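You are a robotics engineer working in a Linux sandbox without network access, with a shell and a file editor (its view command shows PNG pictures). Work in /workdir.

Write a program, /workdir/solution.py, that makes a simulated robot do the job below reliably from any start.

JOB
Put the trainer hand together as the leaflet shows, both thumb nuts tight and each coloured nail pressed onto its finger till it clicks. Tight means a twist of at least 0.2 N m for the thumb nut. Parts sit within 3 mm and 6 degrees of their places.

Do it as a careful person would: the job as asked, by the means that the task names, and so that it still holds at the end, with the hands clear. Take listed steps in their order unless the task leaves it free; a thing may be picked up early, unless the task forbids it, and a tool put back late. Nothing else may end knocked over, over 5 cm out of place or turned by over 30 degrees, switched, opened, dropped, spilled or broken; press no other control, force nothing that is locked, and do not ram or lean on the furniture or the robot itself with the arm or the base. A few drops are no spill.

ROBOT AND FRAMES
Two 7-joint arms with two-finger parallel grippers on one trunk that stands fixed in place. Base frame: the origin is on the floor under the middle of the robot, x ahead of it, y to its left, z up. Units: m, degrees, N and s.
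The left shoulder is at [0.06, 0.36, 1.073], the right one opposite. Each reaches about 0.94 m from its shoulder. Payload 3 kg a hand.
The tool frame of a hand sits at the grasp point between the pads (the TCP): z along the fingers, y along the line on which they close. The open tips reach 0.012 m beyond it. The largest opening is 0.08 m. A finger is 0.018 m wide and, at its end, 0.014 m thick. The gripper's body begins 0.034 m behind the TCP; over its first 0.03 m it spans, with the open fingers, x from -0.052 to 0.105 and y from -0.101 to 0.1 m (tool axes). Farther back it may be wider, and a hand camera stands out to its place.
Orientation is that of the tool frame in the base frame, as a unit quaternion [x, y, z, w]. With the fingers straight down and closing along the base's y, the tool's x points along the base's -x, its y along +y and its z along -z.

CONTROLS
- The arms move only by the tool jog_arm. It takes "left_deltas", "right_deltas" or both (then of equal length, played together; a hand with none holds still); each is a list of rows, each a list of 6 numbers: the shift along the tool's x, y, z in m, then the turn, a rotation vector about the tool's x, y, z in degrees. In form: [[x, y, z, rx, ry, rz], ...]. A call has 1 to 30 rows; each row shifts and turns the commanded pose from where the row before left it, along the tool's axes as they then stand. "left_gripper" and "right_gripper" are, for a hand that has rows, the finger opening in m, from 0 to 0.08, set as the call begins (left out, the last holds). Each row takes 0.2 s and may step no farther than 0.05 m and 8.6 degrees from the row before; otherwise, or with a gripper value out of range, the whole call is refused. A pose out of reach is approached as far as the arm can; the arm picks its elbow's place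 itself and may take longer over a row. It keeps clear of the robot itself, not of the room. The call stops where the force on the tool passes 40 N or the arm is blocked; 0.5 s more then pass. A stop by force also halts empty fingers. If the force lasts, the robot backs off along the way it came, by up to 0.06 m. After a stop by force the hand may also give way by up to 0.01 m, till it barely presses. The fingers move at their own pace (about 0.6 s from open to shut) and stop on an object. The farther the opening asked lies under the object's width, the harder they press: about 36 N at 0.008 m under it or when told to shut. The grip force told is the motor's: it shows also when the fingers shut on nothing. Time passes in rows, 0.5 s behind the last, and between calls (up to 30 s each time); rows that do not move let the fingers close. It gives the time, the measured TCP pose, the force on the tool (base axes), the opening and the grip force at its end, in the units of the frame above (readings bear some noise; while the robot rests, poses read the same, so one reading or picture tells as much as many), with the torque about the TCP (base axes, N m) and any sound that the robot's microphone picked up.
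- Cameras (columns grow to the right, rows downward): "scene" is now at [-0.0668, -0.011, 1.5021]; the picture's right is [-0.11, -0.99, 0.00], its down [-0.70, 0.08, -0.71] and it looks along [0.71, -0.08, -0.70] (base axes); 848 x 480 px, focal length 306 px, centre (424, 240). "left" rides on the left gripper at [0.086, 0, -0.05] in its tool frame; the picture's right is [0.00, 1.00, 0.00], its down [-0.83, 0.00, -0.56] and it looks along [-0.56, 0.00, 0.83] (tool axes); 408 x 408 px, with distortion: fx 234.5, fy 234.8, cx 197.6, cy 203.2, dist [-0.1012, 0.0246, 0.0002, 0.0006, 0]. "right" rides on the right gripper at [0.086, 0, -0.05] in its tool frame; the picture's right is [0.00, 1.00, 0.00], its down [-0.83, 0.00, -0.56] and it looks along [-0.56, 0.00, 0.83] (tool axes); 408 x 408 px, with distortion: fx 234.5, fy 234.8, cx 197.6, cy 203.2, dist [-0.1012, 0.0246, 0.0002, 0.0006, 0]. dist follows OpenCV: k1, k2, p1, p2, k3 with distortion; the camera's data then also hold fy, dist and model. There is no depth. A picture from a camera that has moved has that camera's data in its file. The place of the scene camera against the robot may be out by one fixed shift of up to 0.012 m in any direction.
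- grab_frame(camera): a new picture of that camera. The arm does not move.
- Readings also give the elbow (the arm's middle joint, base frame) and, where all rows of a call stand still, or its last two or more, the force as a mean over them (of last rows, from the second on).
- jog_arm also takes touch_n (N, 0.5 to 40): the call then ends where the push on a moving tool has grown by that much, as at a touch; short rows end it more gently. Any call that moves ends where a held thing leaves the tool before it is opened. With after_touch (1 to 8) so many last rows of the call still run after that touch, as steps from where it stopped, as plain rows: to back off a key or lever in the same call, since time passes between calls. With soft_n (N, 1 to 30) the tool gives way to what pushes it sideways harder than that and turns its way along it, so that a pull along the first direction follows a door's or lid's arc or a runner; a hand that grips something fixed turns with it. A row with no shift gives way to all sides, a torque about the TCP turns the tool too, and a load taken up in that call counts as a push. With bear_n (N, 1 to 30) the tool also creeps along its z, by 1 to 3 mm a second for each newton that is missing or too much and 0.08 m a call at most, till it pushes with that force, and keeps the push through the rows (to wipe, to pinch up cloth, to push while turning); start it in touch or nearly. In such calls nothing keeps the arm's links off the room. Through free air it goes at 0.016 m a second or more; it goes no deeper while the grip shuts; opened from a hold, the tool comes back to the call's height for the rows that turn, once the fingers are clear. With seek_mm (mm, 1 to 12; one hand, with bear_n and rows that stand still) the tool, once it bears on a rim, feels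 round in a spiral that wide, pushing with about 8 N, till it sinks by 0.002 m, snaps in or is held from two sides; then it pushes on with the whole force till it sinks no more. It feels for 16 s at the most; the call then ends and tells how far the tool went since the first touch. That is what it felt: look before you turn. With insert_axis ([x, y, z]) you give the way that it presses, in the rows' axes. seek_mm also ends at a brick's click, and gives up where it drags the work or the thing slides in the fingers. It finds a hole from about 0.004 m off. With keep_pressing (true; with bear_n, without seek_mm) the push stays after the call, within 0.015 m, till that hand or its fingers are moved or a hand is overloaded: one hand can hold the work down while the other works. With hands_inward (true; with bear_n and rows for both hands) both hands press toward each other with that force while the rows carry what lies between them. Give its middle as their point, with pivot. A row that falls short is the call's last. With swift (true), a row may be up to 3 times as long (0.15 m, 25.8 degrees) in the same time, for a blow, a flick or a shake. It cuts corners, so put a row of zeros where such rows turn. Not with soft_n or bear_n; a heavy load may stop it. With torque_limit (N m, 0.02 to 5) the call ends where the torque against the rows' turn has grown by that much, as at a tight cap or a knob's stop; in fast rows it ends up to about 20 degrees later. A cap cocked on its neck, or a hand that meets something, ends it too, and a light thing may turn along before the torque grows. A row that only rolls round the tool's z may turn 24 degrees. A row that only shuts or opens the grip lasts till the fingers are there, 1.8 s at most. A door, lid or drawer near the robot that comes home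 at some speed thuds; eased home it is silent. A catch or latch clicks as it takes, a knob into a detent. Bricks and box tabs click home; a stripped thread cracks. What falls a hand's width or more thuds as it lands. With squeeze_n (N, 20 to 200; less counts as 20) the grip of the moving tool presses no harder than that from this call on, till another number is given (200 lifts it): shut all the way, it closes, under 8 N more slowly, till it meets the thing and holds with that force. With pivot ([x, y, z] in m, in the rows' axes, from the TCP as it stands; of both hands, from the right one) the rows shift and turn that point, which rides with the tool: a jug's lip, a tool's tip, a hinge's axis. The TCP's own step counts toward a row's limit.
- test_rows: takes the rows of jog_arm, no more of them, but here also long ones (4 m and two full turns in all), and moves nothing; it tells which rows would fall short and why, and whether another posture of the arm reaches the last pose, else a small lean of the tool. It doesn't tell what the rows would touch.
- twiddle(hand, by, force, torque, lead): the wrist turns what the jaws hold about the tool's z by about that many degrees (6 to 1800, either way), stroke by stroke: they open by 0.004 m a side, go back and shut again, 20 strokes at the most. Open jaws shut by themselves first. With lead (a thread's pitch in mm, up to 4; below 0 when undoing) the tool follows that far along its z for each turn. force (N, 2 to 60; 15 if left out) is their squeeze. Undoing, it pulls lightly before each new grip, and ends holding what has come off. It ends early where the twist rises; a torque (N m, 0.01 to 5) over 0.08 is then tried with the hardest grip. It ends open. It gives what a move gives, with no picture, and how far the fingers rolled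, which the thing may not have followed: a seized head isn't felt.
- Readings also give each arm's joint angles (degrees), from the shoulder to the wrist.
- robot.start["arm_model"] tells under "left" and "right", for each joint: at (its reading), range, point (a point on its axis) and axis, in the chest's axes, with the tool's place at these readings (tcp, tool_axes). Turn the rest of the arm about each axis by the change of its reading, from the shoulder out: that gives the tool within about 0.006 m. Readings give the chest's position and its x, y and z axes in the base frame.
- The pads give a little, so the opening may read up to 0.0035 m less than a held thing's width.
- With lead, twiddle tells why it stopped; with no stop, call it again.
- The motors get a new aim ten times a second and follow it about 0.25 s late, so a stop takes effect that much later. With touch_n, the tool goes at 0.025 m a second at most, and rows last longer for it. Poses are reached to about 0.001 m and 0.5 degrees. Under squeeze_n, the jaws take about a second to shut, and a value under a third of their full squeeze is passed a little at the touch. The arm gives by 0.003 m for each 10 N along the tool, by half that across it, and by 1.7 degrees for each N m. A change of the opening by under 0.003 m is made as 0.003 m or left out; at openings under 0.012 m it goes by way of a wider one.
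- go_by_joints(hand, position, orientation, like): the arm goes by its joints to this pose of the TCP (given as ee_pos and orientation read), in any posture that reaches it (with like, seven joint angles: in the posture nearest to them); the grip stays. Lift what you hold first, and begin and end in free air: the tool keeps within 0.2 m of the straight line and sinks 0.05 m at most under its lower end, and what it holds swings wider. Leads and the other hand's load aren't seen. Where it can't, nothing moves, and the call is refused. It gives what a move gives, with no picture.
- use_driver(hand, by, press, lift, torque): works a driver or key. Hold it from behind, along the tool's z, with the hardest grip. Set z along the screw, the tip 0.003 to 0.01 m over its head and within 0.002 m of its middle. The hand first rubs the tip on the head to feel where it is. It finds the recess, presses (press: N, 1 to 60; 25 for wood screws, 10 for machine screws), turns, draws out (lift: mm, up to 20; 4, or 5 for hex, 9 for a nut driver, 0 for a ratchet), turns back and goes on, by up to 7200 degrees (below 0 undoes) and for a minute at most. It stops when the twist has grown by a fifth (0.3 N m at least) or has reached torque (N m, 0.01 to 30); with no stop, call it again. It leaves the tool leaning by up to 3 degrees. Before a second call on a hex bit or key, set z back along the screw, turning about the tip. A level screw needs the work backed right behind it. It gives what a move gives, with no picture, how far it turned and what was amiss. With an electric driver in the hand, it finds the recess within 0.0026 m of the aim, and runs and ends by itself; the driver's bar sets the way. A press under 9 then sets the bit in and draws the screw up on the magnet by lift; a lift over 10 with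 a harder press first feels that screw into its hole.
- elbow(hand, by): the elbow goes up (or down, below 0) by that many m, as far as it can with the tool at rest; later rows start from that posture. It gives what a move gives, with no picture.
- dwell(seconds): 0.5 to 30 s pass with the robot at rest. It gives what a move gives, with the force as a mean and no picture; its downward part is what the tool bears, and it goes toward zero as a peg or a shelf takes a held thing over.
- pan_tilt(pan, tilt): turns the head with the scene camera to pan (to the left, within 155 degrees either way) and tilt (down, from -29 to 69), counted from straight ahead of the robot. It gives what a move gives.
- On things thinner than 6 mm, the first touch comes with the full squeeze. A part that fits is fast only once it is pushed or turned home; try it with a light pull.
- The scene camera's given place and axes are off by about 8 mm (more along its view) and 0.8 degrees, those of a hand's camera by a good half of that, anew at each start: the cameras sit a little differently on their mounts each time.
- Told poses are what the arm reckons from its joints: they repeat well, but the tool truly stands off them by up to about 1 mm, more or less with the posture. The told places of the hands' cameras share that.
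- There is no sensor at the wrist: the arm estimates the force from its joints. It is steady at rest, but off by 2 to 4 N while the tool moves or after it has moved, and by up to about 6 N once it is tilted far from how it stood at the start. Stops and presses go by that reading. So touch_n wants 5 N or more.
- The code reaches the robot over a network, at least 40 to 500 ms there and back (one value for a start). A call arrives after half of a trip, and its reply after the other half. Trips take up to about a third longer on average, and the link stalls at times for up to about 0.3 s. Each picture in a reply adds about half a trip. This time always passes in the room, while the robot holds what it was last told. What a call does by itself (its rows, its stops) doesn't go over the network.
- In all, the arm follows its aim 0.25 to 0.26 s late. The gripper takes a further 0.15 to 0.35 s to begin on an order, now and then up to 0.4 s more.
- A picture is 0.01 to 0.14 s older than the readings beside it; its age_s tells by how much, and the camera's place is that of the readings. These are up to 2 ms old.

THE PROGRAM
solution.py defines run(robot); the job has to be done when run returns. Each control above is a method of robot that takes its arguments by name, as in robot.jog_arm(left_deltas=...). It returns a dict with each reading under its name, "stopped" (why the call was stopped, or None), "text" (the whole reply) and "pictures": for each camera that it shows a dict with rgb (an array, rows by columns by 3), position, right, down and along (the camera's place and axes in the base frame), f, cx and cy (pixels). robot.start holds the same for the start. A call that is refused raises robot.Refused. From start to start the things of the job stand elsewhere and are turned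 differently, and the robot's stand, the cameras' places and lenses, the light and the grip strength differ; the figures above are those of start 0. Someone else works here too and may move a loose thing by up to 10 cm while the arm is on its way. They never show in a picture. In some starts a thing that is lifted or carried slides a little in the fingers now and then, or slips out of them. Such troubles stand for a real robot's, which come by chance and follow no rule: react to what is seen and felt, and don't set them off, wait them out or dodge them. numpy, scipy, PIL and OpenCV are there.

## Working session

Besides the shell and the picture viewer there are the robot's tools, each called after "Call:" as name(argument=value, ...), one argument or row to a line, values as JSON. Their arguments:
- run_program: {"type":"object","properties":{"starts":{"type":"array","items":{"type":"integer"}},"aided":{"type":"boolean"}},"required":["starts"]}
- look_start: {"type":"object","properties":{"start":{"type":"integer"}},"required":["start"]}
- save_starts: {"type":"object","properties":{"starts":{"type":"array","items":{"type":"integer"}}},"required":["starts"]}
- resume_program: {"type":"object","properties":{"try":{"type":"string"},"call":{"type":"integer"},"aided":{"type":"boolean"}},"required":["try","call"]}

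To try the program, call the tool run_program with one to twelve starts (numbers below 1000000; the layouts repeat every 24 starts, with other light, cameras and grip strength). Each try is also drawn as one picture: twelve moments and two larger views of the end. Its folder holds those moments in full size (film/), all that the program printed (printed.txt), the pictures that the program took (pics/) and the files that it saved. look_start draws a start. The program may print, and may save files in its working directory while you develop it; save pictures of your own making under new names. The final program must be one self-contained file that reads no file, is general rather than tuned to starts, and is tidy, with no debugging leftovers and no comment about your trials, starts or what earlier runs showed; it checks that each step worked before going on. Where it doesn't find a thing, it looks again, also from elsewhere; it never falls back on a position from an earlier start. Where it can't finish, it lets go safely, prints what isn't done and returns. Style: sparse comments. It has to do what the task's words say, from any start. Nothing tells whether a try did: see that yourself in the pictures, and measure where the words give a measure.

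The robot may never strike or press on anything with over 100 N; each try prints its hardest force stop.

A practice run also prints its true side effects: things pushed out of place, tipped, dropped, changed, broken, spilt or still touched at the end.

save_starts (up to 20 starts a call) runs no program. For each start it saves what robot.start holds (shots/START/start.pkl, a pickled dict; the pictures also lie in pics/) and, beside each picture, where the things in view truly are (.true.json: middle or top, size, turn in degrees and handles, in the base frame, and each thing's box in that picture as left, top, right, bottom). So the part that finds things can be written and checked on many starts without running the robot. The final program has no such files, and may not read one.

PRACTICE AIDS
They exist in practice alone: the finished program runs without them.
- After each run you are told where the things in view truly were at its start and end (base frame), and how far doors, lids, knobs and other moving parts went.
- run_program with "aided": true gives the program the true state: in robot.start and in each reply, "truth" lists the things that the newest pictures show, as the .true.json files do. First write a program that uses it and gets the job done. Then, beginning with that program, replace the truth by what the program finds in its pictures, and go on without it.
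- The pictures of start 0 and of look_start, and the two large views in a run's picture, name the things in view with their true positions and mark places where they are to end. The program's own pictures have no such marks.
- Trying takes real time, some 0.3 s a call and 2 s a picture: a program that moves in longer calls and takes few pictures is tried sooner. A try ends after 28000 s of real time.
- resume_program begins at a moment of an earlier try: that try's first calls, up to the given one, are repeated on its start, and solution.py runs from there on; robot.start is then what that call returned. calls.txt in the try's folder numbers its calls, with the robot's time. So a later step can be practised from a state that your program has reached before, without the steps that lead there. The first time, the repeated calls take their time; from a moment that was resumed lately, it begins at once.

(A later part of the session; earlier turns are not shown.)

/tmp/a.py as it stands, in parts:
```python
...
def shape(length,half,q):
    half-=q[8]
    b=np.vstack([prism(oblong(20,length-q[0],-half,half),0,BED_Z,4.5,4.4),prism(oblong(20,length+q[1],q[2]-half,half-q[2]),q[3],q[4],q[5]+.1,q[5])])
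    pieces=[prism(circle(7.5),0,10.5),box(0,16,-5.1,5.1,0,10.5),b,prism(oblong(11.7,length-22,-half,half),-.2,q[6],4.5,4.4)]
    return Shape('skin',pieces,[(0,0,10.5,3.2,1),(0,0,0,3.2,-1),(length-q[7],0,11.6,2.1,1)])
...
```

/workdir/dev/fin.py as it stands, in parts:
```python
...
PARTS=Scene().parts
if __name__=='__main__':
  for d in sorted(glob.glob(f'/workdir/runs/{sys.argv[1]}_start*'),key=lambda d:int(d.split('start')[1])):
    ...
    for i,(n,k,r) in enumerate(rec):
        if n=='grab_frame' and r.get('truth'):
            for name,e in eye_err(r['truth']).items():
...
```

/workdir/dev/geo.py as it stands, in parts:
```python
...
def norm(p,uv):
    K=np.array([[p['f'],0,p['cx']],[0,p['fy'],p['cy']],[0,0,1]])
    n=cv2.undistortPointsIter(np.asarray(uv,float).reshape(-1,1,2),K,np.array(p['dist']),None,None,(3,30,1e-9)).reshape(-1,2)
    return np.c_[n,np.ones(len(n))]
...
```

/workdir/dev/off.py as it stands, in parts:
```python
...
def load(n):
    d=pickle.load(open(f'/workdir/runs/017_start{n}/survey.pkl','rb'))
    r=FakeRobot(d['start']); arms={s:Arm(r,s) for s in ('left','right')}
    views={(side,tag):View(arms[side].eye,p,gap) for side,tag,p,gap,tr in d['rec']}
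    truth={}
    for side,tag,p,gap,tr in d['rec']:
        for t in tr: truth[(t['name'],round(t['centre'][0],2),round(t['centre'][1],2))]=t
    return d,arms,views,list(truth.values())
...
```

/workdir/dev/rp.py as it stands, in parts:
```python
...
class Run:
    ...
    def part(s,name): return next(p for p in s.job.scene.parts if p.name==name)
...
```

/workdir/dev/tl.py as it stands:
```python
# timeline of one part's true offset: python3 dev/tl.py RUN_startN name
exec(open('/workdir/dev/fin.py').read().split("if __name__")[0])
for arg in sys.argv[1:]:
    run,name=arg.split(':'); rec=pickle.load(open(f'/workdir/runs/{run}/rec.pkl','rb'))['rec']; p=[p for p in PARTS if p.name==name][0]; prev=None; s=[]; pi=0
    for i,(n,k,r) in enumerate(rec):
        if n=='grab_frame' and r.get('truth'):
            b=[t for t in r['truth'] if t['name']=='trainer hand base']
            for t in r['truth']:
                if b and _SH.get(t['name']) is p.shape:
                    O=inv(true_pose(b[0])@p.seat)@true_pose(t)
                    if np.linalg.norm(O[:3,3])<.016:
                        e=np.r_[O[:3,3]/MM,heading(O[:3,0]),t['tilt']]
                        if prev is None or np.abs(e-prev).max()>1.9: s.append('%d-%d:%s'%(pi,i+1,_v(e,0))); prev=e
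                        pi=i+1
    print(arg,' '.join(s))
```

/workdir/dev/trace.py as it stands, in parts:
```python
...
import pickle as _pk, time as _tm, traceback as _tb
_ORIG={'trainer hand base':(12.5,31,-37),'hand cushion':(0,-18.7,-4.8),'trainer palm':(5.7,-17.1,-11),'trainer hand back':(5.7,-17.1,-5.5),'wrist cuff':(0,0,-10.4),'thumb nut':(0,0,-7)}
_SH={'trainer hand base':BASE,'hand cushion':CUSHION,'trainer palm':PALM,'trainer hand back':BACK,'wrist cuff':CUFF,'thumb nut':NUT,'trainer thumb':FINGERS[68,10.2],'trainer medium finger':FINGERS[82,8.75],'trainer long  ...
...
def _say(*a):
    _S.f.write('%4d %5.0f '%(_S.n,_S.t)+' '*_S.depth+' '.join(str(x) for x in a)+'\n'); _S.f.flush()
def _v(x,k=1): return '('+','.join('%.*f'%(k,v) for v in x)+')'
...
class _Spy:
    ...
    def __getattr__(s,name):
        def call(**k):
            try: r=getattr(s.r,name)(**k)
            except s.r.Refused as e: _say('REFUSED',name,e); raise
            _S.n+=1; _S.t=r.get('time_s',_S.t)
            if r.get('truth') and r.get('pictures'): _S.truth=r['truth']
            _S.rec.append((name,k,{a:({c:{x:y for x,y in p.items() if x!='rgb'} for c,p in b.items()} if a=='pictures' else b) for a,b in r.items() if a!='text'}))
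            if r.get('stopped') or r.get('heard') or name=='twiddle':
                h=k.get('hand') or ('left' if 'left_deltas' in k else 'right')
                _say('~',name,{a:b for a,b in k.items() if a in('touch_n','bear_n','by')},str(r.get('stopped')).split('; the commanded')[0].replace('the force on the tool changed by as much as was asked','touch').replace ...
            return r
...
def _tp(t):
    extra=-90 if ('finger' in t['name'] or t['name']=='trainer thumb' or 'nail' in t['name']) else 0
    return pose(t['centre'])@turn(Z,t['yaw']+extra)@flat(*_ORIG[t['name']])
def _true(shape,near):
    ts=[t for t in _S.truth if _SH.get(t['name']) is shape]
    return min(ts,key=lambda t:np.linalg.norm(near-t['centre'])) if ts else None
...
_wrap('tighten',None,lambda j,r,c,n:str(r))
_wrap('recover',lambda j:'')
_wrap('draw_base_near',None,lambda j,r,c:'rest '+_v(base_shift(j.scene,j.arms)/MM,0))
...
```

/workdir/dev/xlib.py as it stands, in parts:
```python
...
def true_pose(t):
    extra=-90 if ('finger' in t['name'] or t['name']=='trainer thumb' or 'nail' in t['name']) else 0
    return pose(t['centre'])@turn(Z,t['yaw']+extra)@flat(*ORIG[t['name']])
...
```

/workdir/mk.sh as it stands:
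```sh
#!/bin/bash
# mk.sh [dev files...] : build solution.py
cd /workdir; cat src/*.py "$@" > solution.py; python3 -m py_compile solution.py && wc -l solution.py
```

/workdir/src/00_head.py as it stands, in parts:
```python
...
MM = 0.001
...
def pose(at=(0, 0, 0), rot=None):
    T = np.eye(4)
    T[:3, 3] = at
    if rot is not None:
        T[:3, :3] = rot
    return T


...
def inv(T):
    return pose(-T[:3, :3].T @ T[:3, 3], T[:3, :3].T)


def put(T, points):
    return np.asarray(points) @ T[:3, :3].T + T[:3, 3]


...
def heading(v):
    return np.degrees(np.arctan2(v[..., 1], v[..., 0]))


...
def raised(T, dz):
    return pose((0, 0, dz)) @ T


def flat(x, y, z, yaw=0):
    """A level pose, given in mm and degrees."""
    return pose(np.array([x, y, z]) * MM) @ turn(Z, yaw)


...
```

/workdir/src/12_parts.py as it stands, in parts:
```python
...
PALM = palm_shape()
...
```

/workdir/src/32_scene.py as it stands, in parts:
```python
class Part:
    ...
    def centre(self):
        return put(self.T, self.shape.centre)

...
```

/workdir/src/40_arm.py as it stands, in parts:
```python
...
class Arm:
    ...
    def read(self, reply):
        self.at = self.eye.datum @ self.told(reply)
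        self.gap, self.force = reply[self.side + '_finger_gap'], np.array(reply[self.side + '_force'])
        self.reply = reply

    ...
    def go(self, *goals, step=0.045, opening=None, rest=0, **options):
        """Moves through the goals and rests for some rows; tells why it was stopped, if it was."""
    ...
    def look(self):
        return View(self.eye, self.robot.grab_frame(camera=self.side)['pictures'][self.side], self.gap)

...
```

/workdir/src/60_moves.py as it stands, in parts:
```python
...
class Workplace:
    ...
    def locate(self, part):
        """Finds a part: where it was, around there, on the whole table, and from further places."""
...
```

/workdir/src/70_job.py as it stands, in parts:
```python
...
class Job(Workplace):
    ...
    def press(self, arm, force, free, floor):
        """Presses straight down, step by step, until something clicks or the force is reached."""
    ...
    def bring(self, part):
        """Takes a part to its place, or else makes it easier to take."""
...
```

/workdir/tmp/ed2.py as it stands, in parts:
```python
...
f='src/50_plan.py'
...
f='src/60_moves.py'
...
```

```bash
cd /workdir && cat > dev/tl2.py <<'E'
exec(open('/workdir/dev/fin.py').read().split("if __name__")[0])
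for arg in sys.argv[1:]:
    run,name,a,b=arg.split(':'); a,b=int(a),int(b); rec=pickle.load(open(f'/workdir/runs/{run}/rec.pkl','rb'))['rec']; p=[p for p in PARTS if p.name==name][0]
    print('==',arg); palm=None; S=None; s=[]
    for i,(n,k,r) in enumerate(rec[:b]):
        if n=='grab_frame' and r.get('truth'):
            for t in r['truth']:
                if t['name']=='trainer palm': palm=true_pose(t); pt=t['tilt']
            if palm is None or i<a-12: continue
            S=palm@inv(p.host.drawn)@p.drawn
            for t in r['truth']:
                O=inv(S)@true_pose(t) if _SH.get(t['name']) is p.shape else None
                if O is not None and np.linalg.norm(O[:3,3])<.016: s.append('\n %d eye%s yaw%.0f tilt%d\n'%(i+1,_v(O[:3,3]/MM),heading(O[:3,0]),t['tilt']))
        elif i>=a and S is not None and n=='jog_arm':
            h='left' if 'left_deltas' in k else 'right'; F=S[:3,:3].T@r[h+'_force']; P=(put(inv(S),r[h+'_ee_pos']))/MM
            if F[2]>4 or np.hypot(*F[:2])>4: s.append('%s%s%s'%(_v(P),_v(F,0),'!' if r.get('heard') else ''))
    print(' '.join(s)[-1500:].replace('\n \n','\n'))
E
python3 dev/tl2.py "026_start67:index finger:881:895" "026_start65:thumb:464:501" "026_start60:middle finger:731:791" "026_start48:ring finger:809:861"
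```

```text
== 026_start67:index finger:881:895

 870 eye(0.7,-0.6,-0.5) yaw-1 tilt0
 872 eye(0.7,-0.6,-0.5) yaw-1 tilt0
 874 eye(0.7,-0.6,-0.5) yaw-1 tilt0
 881 eye(0.7,-0.6,-0.5) yaw-1 tilt0
 (71.1,0.5,25.3)(4,1,1) (71.0,0.5,25.0)(5,2,4) (71.0,0.7,24.8)(5,1,7) (70.9,1.0,24.8)(5,0,8) (70.8,1.2,24.5)(6,-1,12) (71.6,1.2,23.7)(9,-4,14)! (71.3,0.4,25.5)(6,2,-3) 
 894 eye(0.2,-6.3,0.5) yaw6 tilt1

== 026_start65:thumb:464:501

 453 eye(-0.0,0.6,-0.5) yaw-0 tilt0
 455 eye(-0.0,0.6,-0.5) yaw-0 tilt0
 457 eye(-0.0,0.6,-0.5) yaw-0 tilt0
 464 eye(-0.0,0.6,-0.5) yaw-0 tilt0
 (57.2,2.5,25.3)(5,2,0) (57.1,2.4,24.8)(5,2,3) (57.2,2.2,24.6)(5,3,3) (57.1,2.1,24.4)(5,2,5) (57.4,2.3,24.1)(5,2,7) (57.4,2.6,23.8)(5,-0,12) (57.5,2.7,23.7)(5,-1,14) (57.5,2.8,23.7)(5,-2,16) (58.1,2.1,23.8)(1,2,5) (55.2,2.1,26.0)(1,0,6) (57.6,2.9,24.1)(1,-1,5) (57.7,2.8,24.1)(1,-1,5) (57.6,2.9,24.0)(2,-3,8) (56.0,0.6,25.7)(0,-1,6) (55.5,3.5,25.7)(-0,-0,5) (55.5,3.5,25.7)(-0,-1,6) (58.2,2.3,24.1)(-0,0,6) (58.1,2.4,24.1)(-0,-0,9) (58.3,2.7,23.8)(-1,-2,15) (58.8,2.9,23.5)(1,-3,19) (59.2,2.4,22.7)(1,-6,22)! 
 501 eye(3.6,-10.7,-0.5) yaw11 tilt0

== 026_start60:middle finger:731:791

 731 eye(0.6,-0.2,-0.5) yaw-1 tilt0
 (84.2,-1.0,25.2)(2,0,5) (84.3,-1.9,25.2)(1,-1,8) (84.1,-2.7,24.7)(2,-0,11) (84.1,-2.9,24.6)(3,1,14) (84.0,-3.1,24.5)(4,2,15) (84.9,-2.5,24.9)(-1,-1,7) (82.3,-1.0,26.2)(-1,0,5) (82.3,-1.7,26.0)(-1,-0,6) (84.4,-0.5,25.2)(-0,-0,5) (84.3,-0.7,25.2)(-0,0,7) (82.8,-2.8,25.1)(-1,0,5) (83.1,-0.3,25.1)(-0,0,5) (84.6,-3.2,25.2)(1,-1,5) (86.3,-0.6,24.9)(-1,0,4) (86.3,-0.6,24.9)(0,-1,6) (81.1,-2.9,24.4)(0,-0,5) (84.0,1.2,25.2)(-1,-2,4) (84.0,1.1,25.2)(-1,-1,6) (83.5,-4.6,25.2)(-2,-1,4) (83.5,-4.6,25.2)(-2,-1,4) (83.2,-4.6,25.3)(-1,0,6) (81.4,-2.8,25.3)(-1,-0,4) (81.2,-2.8,24.6)(-1,0,5) (80.9,-3.1,24.3)(1,2,9) (80.7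,-3.5,23.9)(3,3,13) (80.7,-3.5,23.5)(2,3,16) (81.1,-2.8,22.2)(4,6,20)! 
 791 eye(-3.3,-9.5,-0.5) yaw7 tilt0

== 026_start48:ring finger:809:861

 798 eye(-0.6,0.1,-0.5) yaw0 tilt0
 800 eye(-0.6,0.1,-0.5) yaw0 tilt0
 802 eye(-0.6,0.1,-0.5) yaw0 tilt0
 809 eye(-0.6,0.1,-0.5) yaw0 tilt0
 (69.5,0.5,25.8)(-1,1,4) (69.3,0.4,25.8)(1,2,8) (69.1,0.1,25.8)(2,3,11) (69.0,0.2,25.8)(2,2,14) (69.1,0.1,25.8)(2,2,16) (69.3,0.0,25.5)(3,3,18) (70.3,0.8,24.3)(-1,1,5) (70.3,0.7,24.3)(-1,1,6) (70.1,0.5,24.2)(-1,2,8) (68.5,0.5,24.4)(4,2,5) (68.4,0.7,24.3)(3,1,5) (68.2,0.6,24.2)(3,2,7) (68.0,0.5,24.1)(3,2,9) (70.6,1.5,25.3)(1,1,6) (70.6,1.5,25.3)(2,2,8) (69.0,-1.2,25.0)(1,1,5) (68.9,-1.3,25.0)(2,1,7) (68.6,1.3,24.4)(-4,-1,3) (68.3,1.1,24.3)(-2,0,7) (70.2,-1.1,25.1)(2,2,6) (70.2,-1.1,25.1)(2,2,6) (69.9,-1.2,25.1)(2,2,8) (72.2,1.6,24.9)(1,1,5) (72.1,1.6,24.9)(2,2,7) (66.8,-1.1,24.0)(2,3,7) (69.7,3.6,24.9)(2,1,5) (69.7,3.6,24.9)(3,2,7) (69.7,-2.2,25.1)(0,1,4) (69.7,-2.2,25.1)(1,2,6) (69.6,-2.2,25.1)(2,2,8) (67.3,1.9,24.8)(0,2,5) (67.3,1.9,24.8)(1,2,7) (71.9,-1.2,24.8)(1,2,6) (71.9,-1.2,24.8)(-1,3,7) 
 861 eye(-4.0,-8.8,0.5) yaw7 tilt0
```

```bash
cd /workdir && cat > dev/x4.py <<'E'
def _eye(j,h):
    h.arm.look(); f=h.part.host; mid=put(j.scene.base@f.seat,f.shape.centre); t=_true(f.shape,mid); u=_true(PALM,mid)
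    if t is None or u is None: return None,'?'
    S=_tp(u)@inv(f.host.drawn)@f.drawn; O=inv(S)@_tp(t); L=f.shape.centre[0]/MM
    return O,'eye%s mid z%.1f yaw%.1f tilt%d'%(_v(O[:2,3]/MM),O[2,3]/MM,heading(O[:3,0]),t['tilt'])
def _po2(j,h):
    k=j.scene.steps[6].index(h.part); arm=h.arm; S=j.scene.base@h.part.seat
    at=lambda x,y,z: S@flat(x,y,z)@h.G
    arm.go(at(0,0,6.5),rest=3); F0=arm.force.copy(); _say('X start',h.part.name,_eye(j,h)[1])
    def show(tag):
        O,s=_eye(j,h); _say('X',tag,'nail',_v(put(inv(S),(arm.at@inv(h.G))[:3,3])/MM),'F',_v(S[:3,:3].T@(arm.force-F0),0),s)
        return O is not None and np.linalg.norm(O[:2,3])>.003
    def trial(x,y,force,drag):
        arm.go(at(x,y,6.5),at(x,y,2),step=.005,rest=2); _press(j,arm,force,F0[2],S[2,3]-.01); bad=show('press %s,%s'%(x,y))
        for d in drag:
            if bad: break
            arm.go(pose(S[:3,:3]@np.r_[d,0]*MM)@arm.aim,rest=2); bad=show(' drag %s'%(d,))
        arm.go(raised(arm.aim,at(0,0,6.5)[2,3]-arm.aim[2,3]),step=.005,rest=2)
        return show('  up') or bad
    plans={1:[(3.5,0,8,[]),(3.5,0,16,[]),(-3.5,0,16,[]),(0,3.5,16,[]),(0,-3.5,16,[])],
           2:[(3.5,0,12,[(0,1),(0,1),(0,1),(0,-3),(0,-2),(0,-1)])],
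           3:[(-3.5,0,12,[(-1,0),(-1,0),(-1,0),(-1,0)]),(3.5,0,12,[(1,0),(1,0),(1,0),(1,0)])],
           4:[(3.5,0,25,[]),(3,2,25,[]),(-3,-2,25,[])]}
    for t in plans[k]:
        if trial(*t): break
    return _po(j,h)
_po=Job.press_on; _press=Job.press.__closure__ and [c.cell_contents for c in Job.press.__closure__ if getattr(c.cell_contents,'__name__','')=='press'][0]
Job.press_on=_po2
def _asm(j):
    for p in j.scene.steps[6][1:]: j.locate(p); j.bring(p)
Job.assemble=_asm
E
sed -i "s/_wrap('recover',lambda j:'')/_wrap('recover',lambda j,*a:'')/" dev/trace.py
./mk.sh dev/trace.py dev/_state.py dev/x4.py
```

```text
2170 solution.py
```

Call:
resume_program(
  try="020_start2",
  call=399,
  aided=true,
)

```text
start 2: the program ran to its end; ended at 1648 s after 436 calls; force stops 0; side effects: hand nail2 on the floor; picture: runs/027_start2/film.png
truly, at the start (base frame, m): trainer hand base middle [0.768, -0.022, 0.777], turned -92.0 degrees; hand cushion middle [0.827, 0.192, 0.76], turned -93.0 degrees; trainer palm middle [0.83, 0.281, 0.766], turned -93.0 degrees; trainer hand back middle [0.835, 0.382, 0.76], turned -93.0 degrees; wrist cuff middle [0.659, 0.373, 0.755], turned 127.0 degrees; trainer thumb middle [0.81, -0.36, 0.762], turned -90.0 degrees; trainer medium finger middle [0.777, -0.152, 0.749], turned 178.0 degrees; trainer long finger middle [0.811, -0.26, 0.763], turned -90.0 degrees; trainer medium finger middle [0.638, -0.36, 0.748], turned -5.0 degrees; trainer short finger middle [0.809, -0.31, 0.762], turned -90.0 degrees; thumb nut middle [0.717, 0.267, 0.755], turned 34.0 degrees; thumb nut middle [0.713, 0.205, 0.755], turned 0.0 degrees; purple trainer nail middle [0.701, -0.31, 0.763], turned -90.0 degrees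; red trainer nail middle [0.701, -0.41, 0.763], turned -90.0 degrees; teal trainer nail middle [0.701, -0.21, 0.763], turned -90.0 degrees; yellow trainer nail middle [0.701, -0.26, 0.763], turned -90.0 degrees
truly, at the end (base frame, m): trainer hand base middle [0.673, 0.024, 0.777], turned -91.0 degrees; hand cushion middle [0.723, 0.011, 0.759], turned -91.0 degrees; trainer palm middle [0.723, 0.017, 0.775], turned -91.0 degrees; trainer hand back middle [0.723, 0.017, 0.791], turned -91.0 degrees; wrist cuff middle [0.761, 0.011, 0.791], turned 89.0 degrees; trainer thumb middle [0.695, 0.083, 0.781], turned -150.0 degrees; trainer medium finger middle [0.636, -0.003, 0.781], turned -84.0 degrees; trainer long finger middle [0.634, 0.024, 0.781], turned -102.0 degrees; trainer medium finger middle [0.64, 0.059, 0.781], turned -111.0 degrees; trainer short finger middle [0.646, -0.031, 0.781], turned -68.0 degrees; thumb nut middle [0.705, 0.011, 0.803], turned 16.0 degrees; thumb nut middle [0.761, 0.011, 0.808], turned -48.0 degrees; purple trainer nail middle [0.701, -0.31, 0.763], turned -90.0 degrees; red trainer nail middle [0.606, 0.072, 0.789], turned -111.0 degrees; yellow trainer nail middle [0.6, -0.004, 0.789], turned -109.0 degrees; blue trainer nail middle [0.619, -0.042, 0.788], turned -67.0 degrees
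truly, parts that move: pink mailer right front ear turns from 90 (shut) to 0 (open) degrees: -0 at the start, -0 to -0 on the way, -0 at the end; pink mailer front wall turns from 90 (shut) to 0 (open) degrees: 0 at the start, 0 to 0 on the way, 0 at the end; pink mailer left front ear turns from 90 (shut) to 0 (open) degrees: -0 at the start, -0 to -0 on the way, -0 at the end; nail bar stool seat turns from 0 (shut) to 360 (open) degrees: 0 at the start, 0 to 0 on the way, 0 at the end
Not done: purple nail, blue nail, teal nail, red nail, yellow nail
sim 1648 s, cpu 9 s, calls 433
```

```bash
cd /workdir && grep " X \|snap" runs/027_start2/trace.txt | sed 's/  */ /g' | cut -d' ' -f4- | cut -c1-120
```

```text
X start blue nail eye(-0.2,-0.3) mid z-0.5 yaw1.0 tilt0
X press 3.5,0 nail (3.1,-0.8,2.0) F (3,1,7) eye(-0.2,-0.3) mid z-0.5 yaw1.0 tilt0
X up nail (3.7,-0.4,6.2) F (-1,2,-1) eye(-0.2,-0.3) mid z-0.5 yaw1.0 tilt0
X press 3.5,0 nail (2.5,-0.7,1.9) F (5,3,16) eye(-0.2,-0.3) mid z-0.5 yaw1.0 tilt0
X up nail (3.3,-0.4,6.0) F (-0,2,-1) eye(0.8,-1.1) mid z-0.5 yaw2.0 tilt0
X press -3.5,0 nail (-4.5,-0.8,2.5) F (5,2,17) eye(-1.1,0.1) mid z-0.5 yaw1.0 tilt0
X up nail (-4.0,-0.0,6.6) F (1,2,-1) eye(-0.2,-0.3) mid z-0.5 yaw1.0 tilt0
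X press 0,3.5 nail (-0.7,3.0,1.9) F (6,3,16) eye(-1.1,0.1) mid z-0.5 yaw1.0 tilt0
X up nail (0.0,3.0,6.1) F (1,1,0) eye(-0.2,-0.3) mid z-0.5 yaw1.0 tilt0
X press 0,-3.5 nail (-0.6,-3.4,1.5) F (6,3,16) eye(-1.1,0.1) mid z-0.5 yaw1.0 tilt0
X up nail (-0.1,-3.7,6.4) F (1,2,-0) eye(-0.2,-0.3) mid z-0.5 yaw1.0 tilt0
~ jog_arm {} None HEARD snap F (-8,-3,14) z57.1 gap14.9 []
X start teal nail eye(1.3,-0.5) mid z-0.5 yaw-0.0 tilt0
X press 3.5,0 nail (2.8,-0.9,1.8) F (2,3,12) eye(1.3,-0.5) mid z-0.5 yaw-0.0 tilt0
X drag (0, 1) nail (2.8,-0.9,1.8) F (2,2,11) eye(1.3,-0.5) mid z-0.5 yaw-0.0 tilt0
X drag (0, 1) nail (2.8,-0.9,1.8) F (1,-1,11) eye(1.3,-0.5) mid z-0.5 yaw-0.0 tilt0
X drag (0, 1) nail (2.8,-0.8,1.7) F (1,-3,10) eye(1.3,-0.5) mid z-0.5 yaw-0.0 tilt0
X drag (0, -3) nail (2.8,-0.8,1.7) F (2,4,12) eye(1.3,-0.5) mid z-0.5 yaw-0.0 tilt0
X drag (0, -2) nail (2.1,-2.0,1.6) F (2,5,12) eye(0.3,-0.7) mid z-0.5 yaw-0.0 tilt0
X drag (0, -1) nail (2.0,-3.2,1.5) F (2,5,12) eye(0.4,-1.6) mid z-0.5 yaw-0.0 tilt0
X up nail (3.8,-2.8,5.5) F (2,1,-0) eye(0.4,-0.9) mid z-0.5 yaw-1.0 tilt0
X start teal nail eye(-3.2,8.5) mid z0.5 yaw-6.0 tilt0
X press 3.5,0 nail (2.3,-1.2,-1.5) F (3,3,12) eye(-5.1,8.2) mid z-0.5 yaw-6.0 tilt0
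X up nail (3.2,-0.3,5.8) F (2,1,1) eye(-4.1,8.4) mid z-0.5 yaw-6.0 tilt0
X start red nail eye(1.1,0.1) mid z-0.5 yaw-1.0 tilt0
X press -3.5,0 nail (-4.2,-1.4,3.3) F (3,2,12) eye(-0.7,-0.6) mid z-0.5 yaw-1.0 tilt0
X drag (-1, 0) nail (-4.2,-1.4,3.3) F (5,4,13) eye(-0.7,-0.6) mid z-0.5 yaw-1.0 tilt0
X drag (-1, 0) nail (-4.3,-1.5,3.3) F (6,3,12) eye(-0.7,-0.6) mid z-0.5 yaw-1.0 tilt0
X drag (-1, 0) nail (-4.5,-1.5,3.3) F (9,4,13) eye(-0.7,-0.6) mid z-0.5 yaw-1.0 tilt1
X drag (-1, 0) nail (-4.6,-1.6,3.3) F (8,4,13) eye(-0.7,-0.6) mid z-0.5 yaw-1.0 tilt0
X up nail (-7.7,-0.2,6.2) F (0,-1,-0) eye(-0.7,-0.6) mid z-0.5 yaw-1.0 tilt0
X press 3.5,0 nail (3.0,-0.2,1.9) F (1,3,12) eye(-0.7,-0.6) mid z-0.5 yaw-1.0 tilt0
X drag (1, 0) nail (3.0,-0.2,1.9) F (-1,2,11) eye(-0.7,-0.6) mid z-0.5 yaw-1.0 tilt0
X drag (1, 0) nail (3.1,-0.3,1.9) F (-2,3,11) eye(-0.7,-0.6) mid z0.5 yaw-1.0 tilt0
X drag (1, 0) nail (3.5,-0.3,1.8) F (-4,1,10) eye(0.2,0.4) mid z0.5 yaw-2.0 tilt0
X drag (1, 0) nail (4.2,-0.2,2.1) F (-4,1,11) eye(0.2,0.4) mid z0.5 yaw-2.0 tilt0
X up nail (7.2,-0.3,6.0) F (0,-0,-1) eye(1.5,-0.8) mid z-0.5 yaw-1.0 tilt0
X start yellow nail eye(-0.5,0.6) mid z-0.5 yaw-2.0 tilt0
X press 3.5,0 nail (2.7,-0.7,-0.5) F (8,3,25) eye(-0.5,-0.0) mid z-0.5 yaw-1.0 tilt0
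X up nail (4.1,0.5,6.0) F (0,-0,1) eye(-0.5,-0.0) mid z-0.5 yaw-1.0 tilt0
~ jog_arm {} None HEARD snap F (-3,0,17) z56.5 gap15.0 []
X press 3,2 nail (1.7,1.3,-2.2) F (4,-0,18) eye(0.5,-0.8) mid z0.5 yaw0.0 tilt0
X up nail (2.9,2.9,2.0) F (-5,-3,-9) eye(0.6,-0.4) mid z2.5 yaw1.0 tilt3
X press -3,-2 nail (-0.4,-0.9,-2.2) F (18,10,26) eye(-0.8,0.5) mid z-0.5 yaw-1.0 tilt0
X up nail (-0.6,-1.2,1.6) F (3,2,-8) eye(-0.8,0.5) mid z2.5 yaw-1.0 tilt3
X start yellow nail eye(0.5,-0.1) mid z-0.5 yaw-1.0 tilt0
~ jog_arm {} None HEARD snap F (-3,-2,15) z56.8 gap14.9 []
X press 3.5,0 nail (2.1,0.0,-0.7) F (1,3,14) eye(0.4,-1.1) mid z-0.5 yaw-1.0 tilt0
X up nail (3.1,0.8,3.1) F (-7,-2,-7) eye(0.3,0.8) mid z2.5 yaw-0.0 tilt3
X press 3,2 nail (2.8,0.9,-0.8) F (10,5,26) eye(-0.7,0.2) mid z-0.5 yaw1.0 tilt0
X up nail (3.0,2.0,1.9) F (-3,-2,-12) eye(-0.6,0.5) mid z1.5 yaw2.0 tilt2
X press -3,-2 nail (-0.9,-1.2,-0.8) F (19,10,26) eye(-0.8,-0.2) mid z-0.5 yaw-0.0 tilt0
X up nail (-1.1,-1.2,1.4) F (3,0,-9) eye(0.2,-0.2) mid z1.5 yaw-0.0 tilt2
```

```bash
cd /workdir && grep -n "X start teal" runs/027_start2/trace.txt | cut -c1-60; awk '/X start teal/{n++} n>=1' runs/027_start2/trace.txt | grep -v "grasp\|track_base\| X " | sed 's/  */ /g' | cut -c1-135 | sed -n 1,42p
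```

```text
32:  92  1143   X start teal nail eye(1.3,-0.5) mid z-0.5 ya
57: 167  1254   X start teal nail eye(-3.2,8.5) mid z0.5 yaw
 116 1171 press to6 at(-0.1,-0.7,0.8) F5.3 h2.3
 119 1176 press to16 at(-0.7,-1.6,0.4) F16.2 h5.0
 122 1181 press to6 at(1.1,-0.7,0.6) F5.3 h2.1
 125 1186 press to6 at(-2.2,-1.1,2.6) F6.8 h4.5
 128 1192 press to6 at(0.8,1.4,1.2) F6.2 h3.0
 131 1197 press to6 at(-1.3,-1.7,0.7) F5.6 h2.3
 135 1203 press to6 at(-1.5,0.8,0.4) F6.1 h2.1
 139 1210 press to6 at(-0.0,-2.0,1.1) F6.3 h2.9
 143 1217 press to6 at(2.1,1.0,0.8) F7.0 h2.8
 147 1224 press to6 at(-2.2,-1.5,0.2) F6.5 h2.0
 150 1229 press to6 at(-0.1,2.4,0.9) F6.7 h2.8
 154 1236 press to6 at(-0.8,-3.9,0.9) F7.3 h3.0
 158 1243 press to6 at(-3.4,0.6,0.2) F6.4 h2.0
 160 1247 press to6 at(2.6,-2.0,0.8) F5.1 h2.2
 160 1247 press_on False fast=False off(2.6,-2.0,0.8) F(2,-0,5) | hover base 0.64 n353 miss(0.8,1.0)
 164 1250 look_in_hand score0.57/0.58/0.59 n31 moved(0.1,-0.0,-0.2)(-0.0,0.2,-0.0) err(0.1,-0.4,-1.9) yaw0.0 tilt 0/2
 182 1275 press to6 at(-1.0,-0.5,-0.6) F5.9 h1.1
 185 1279 press to16 at(-1.0,-0.7,-0.6) F15.1 h3.7
 189 1286 press to6 at(1.7,0.1,-1.0) F5.7 h0.6
 192 1291 press to6 at(-2.6,-0.2,0.8) F5.6 h2.4
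 196 1298 press to6 at(0.4,1.1,-0.3) F6.1 h1.4
 200 1305 press to6 at(-1.2,-1.7,-0.2) F5.2 h1.3
 204 1311 press to6 at(-1.3,0.7,-0.2) F6.6 h1.7
 208 1318 press to6 at(0.1,-1.9,-0.2) F7.0 h1.8
 213 1326 press to6 at(2.4,1.2,-1.5) F6.4 h0.3
 219 1334 press to26 at(1.9,-0.7,-1.6) F25.7 h5.7
 220 1336 press_on True fast=False off(2.6,1.7,3.6) F(1,0,1) | hover base 0.65 n353 miss(5.9,-0.7)
 226 1343 inspect red nail True score0.94 n116 area324 err(0.0,-0.0,-0.2) yaw-0.2 tilt 2/0 at(701,-410,763) gap0.32
 230 1349 inspect index finger True score0.87 n287 area1145 err(0.1,-0.1,-0.5) yaw0.1 tilt 2/0 seat(0.6,-0.5,2.2)
 230 1349 pick red nail r G(2,0,13) lean2/0 open12 room12.0 c1.9
 236 1361 place lift0.0 lean0 play6 c2.6
 239 1367 look_in_hand score0.55/0.56/0.54 n30 moved(-0.9,0.2,1.0)(0.0,-0.5,0.1) err(-0.7,0.2,-0.0) yaw0.2 tilt 1/2
 255 1386 ~ jog_arm {} None HEARD thud, thud F (-10,-1,13) z61.1 gap14.9 []
 276 1410 press to6 at(0.1,0.4,2.7) F5.1 h4.1
 284 1421 press to16 at(-0.5,-1.0,-1.0) F16.8 h3.8
 287 1427 press to6 at(1.4,-0.8,1.1) F6.3 h2.9
 292 1435 press to6 at(-1.4,-0.3,-0.7) F6.9 h1.2
 297 1442 press to26 at(-1.7,-1.2,-1.3) F25.3 h5.9
 298 1443 press_on True fast=False off(-1.9,-0.0,4.0) F(-1,0,-1) | hover base 0.70 n258 miss(-1.6,1.3)
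 305 1451 inspect yellow nail True score0.95 n115 area339 err(0.2,-0.0,-0.1) yaw-0.2 tilt 1/0 at(701,-260,763) gap0.35
 309 1456 inspect ring finger True score0.81 n291 area1107 err(-0.3,0.1,-0.3) yaw0.0 tilt 1/0 seat(0.7,-0.2,1.9)
 309 1456 pick yellow nail r G(2,0,13) lean1/0 open12 room12.3 c1.9
```

```bash
cd /workdir && cat > dev/nails.py <<'E'
import sys,glob,re
for d in sorted(glob.glob(f'/workdir/runs/{sys.argv[1]}_start*'),key=lambda d:int(d.split('start')[1])):
    out=[]; hs=[]; name=''
    for l in open(d+'/trace.txt'):
        m=re.search(r'mount (\w+) nail',l)
        if m: name=m[1][:2]
        m=re.search(r'press to(\d+) at\S+ F(\S+) h(\S+)',l)
        if m: hs.append((int(m[1]),float(m[2]),float(m[3])))
        m=re.search(r'press_on (\w+) fast=(\w+).*?(miss\S+)?$',l.strip())
        if m:
            lo=[h for h in hs if h[0]==6]; out.append('%s%s h%.1f n%d F%.0f%s'%(name,(m[3] or '')[4:],lo[0][2] if lo else -9,len(lo),hs[-1][1] if hs else 0,'' if m[2]=='True' else '?' if m[1]=='True' else 'X')); hs=[]
        if 'press_home' in l: out.append('home'+l.split()[-1][0]); hs=[]
    print(d.split('start')[1],' | '.join(out))
E
python3 dev/nails.py 026
```

```text
48 pu(1.8,-0.9) h2.9 n10 F26? | homeT | bl h2.9 n7 F27? | homeT | te(-0.4,-1.2) h2.4 n1 F15 | re(-0.1,-0.6) h1.8 n6 F21 | ye(-0.6,0.4) h4.3 n13 F6X | ye(3.5,1.0) h3.1 n6 F17
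51 pu(2.2,-0.8) h4.1 n1 F11 | bl(-0.2,-0.2) h4.6 n4 F12 | te(-3.2,-1.1) h4.6 n8 F14 | re(-1.5,-0.1) h6.0 n4 F13 | ye(-0.8,-0.2) h2.0 n1 F12
53 pu(0.4,-1.5) h2.8 n10 F20 | bl h5.0 n4 F16 | te(-0.2,-0.8) h2.5 n1 F13 | re(1.3,-1.1) h2.0 n1 F15 | ye(-0.7,-1.1) h4.3 n8 F12
55 pu(1.5,-1.0) h3.7 n4 F26? | homeT | bl(0.1,-0.5) h2.4 n12 F26? | bl(2.3,-1.8) h3.9 n4 F27? | homeF | bl(5.2,-0.2) h4.1 n4 F26? | homeF | bl(3.2,-0.2) h3.8 n4 F27? | homeT | te(-1.2,-0.2) h5.7 n4 F11 | re(1.8,0.1) h2.1 n12 F25 | ye(-1.3,-0.5) h4.7 n4 F16
56 pu(-0.8,-0.7) h2.8 n1 F11 | bl(-0.5,0.4) h5.8 n7 F22 | te(-1.2,-0.4) h5.4 n4 F17 | re(-0.2,0.0) h3.9 n1 F13 | ye(-0.3,0.7) h5.6 n4 F14
60 pu(-0.1,-0.1) h4.4 n10 F26? | pu(1.2,-1.3) h3.1 n13 F6X | pu(0.0,0.3) h2.1 n10 F26? | pu(0.5,-1.1) h4.0 n8 F19 | bl(0.0,1.4) h3.5 n7 F18 | te(0.1,0.6) h3.1 n13 F5X | te(-0.5,-0.3) h2.0 n12 F20 | re(-0.6,-0.0) h5.3 n4 F18 | ye(-0.9,1.8) h5.6 n4 F16
62 pu(-0.4,-0.4) h5.7 n4 F12 | bl h4.4 n13 F13 | te(-0.7,-0.5) h2.6 n1 F13 | re(0.7,-1.3) h3.0 n1 F16 | ye(-0.2,0.5) h5.2 n4 F11
64 
65 pu(1.9,0.4) h2.1 n7 F22 | bl h7.7 n13 F6X | bl h3.1 n1 F14 | te(-1.1,-0.4) h6.2 n12 F25? | homeT | re(1.2,-0.4) h3.9 n1 F14 | ye(-1.1,-0.9) h5.7 n7 F13
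67 pu(-0.5,-0.0) h5.2 n4 F13 | bl h4.2 n5 F15 | te(-0.6,1.0) h4.1 n5 F15 | re(-0.7,1.1) h2.8 n1 F12 | ye(-0.6,1.2) h4.6 n4 F9
68 
71 pu(1.3,-0.3) h3.1 n13 F21 | bl h3.2 n10 F17 | te(1.6,-1.1) h3.6 n1 F14 | re(1.2,0.2) h2.3 n1 F15 | ye(1.1,-0.8) h3.4 n1 F14
```

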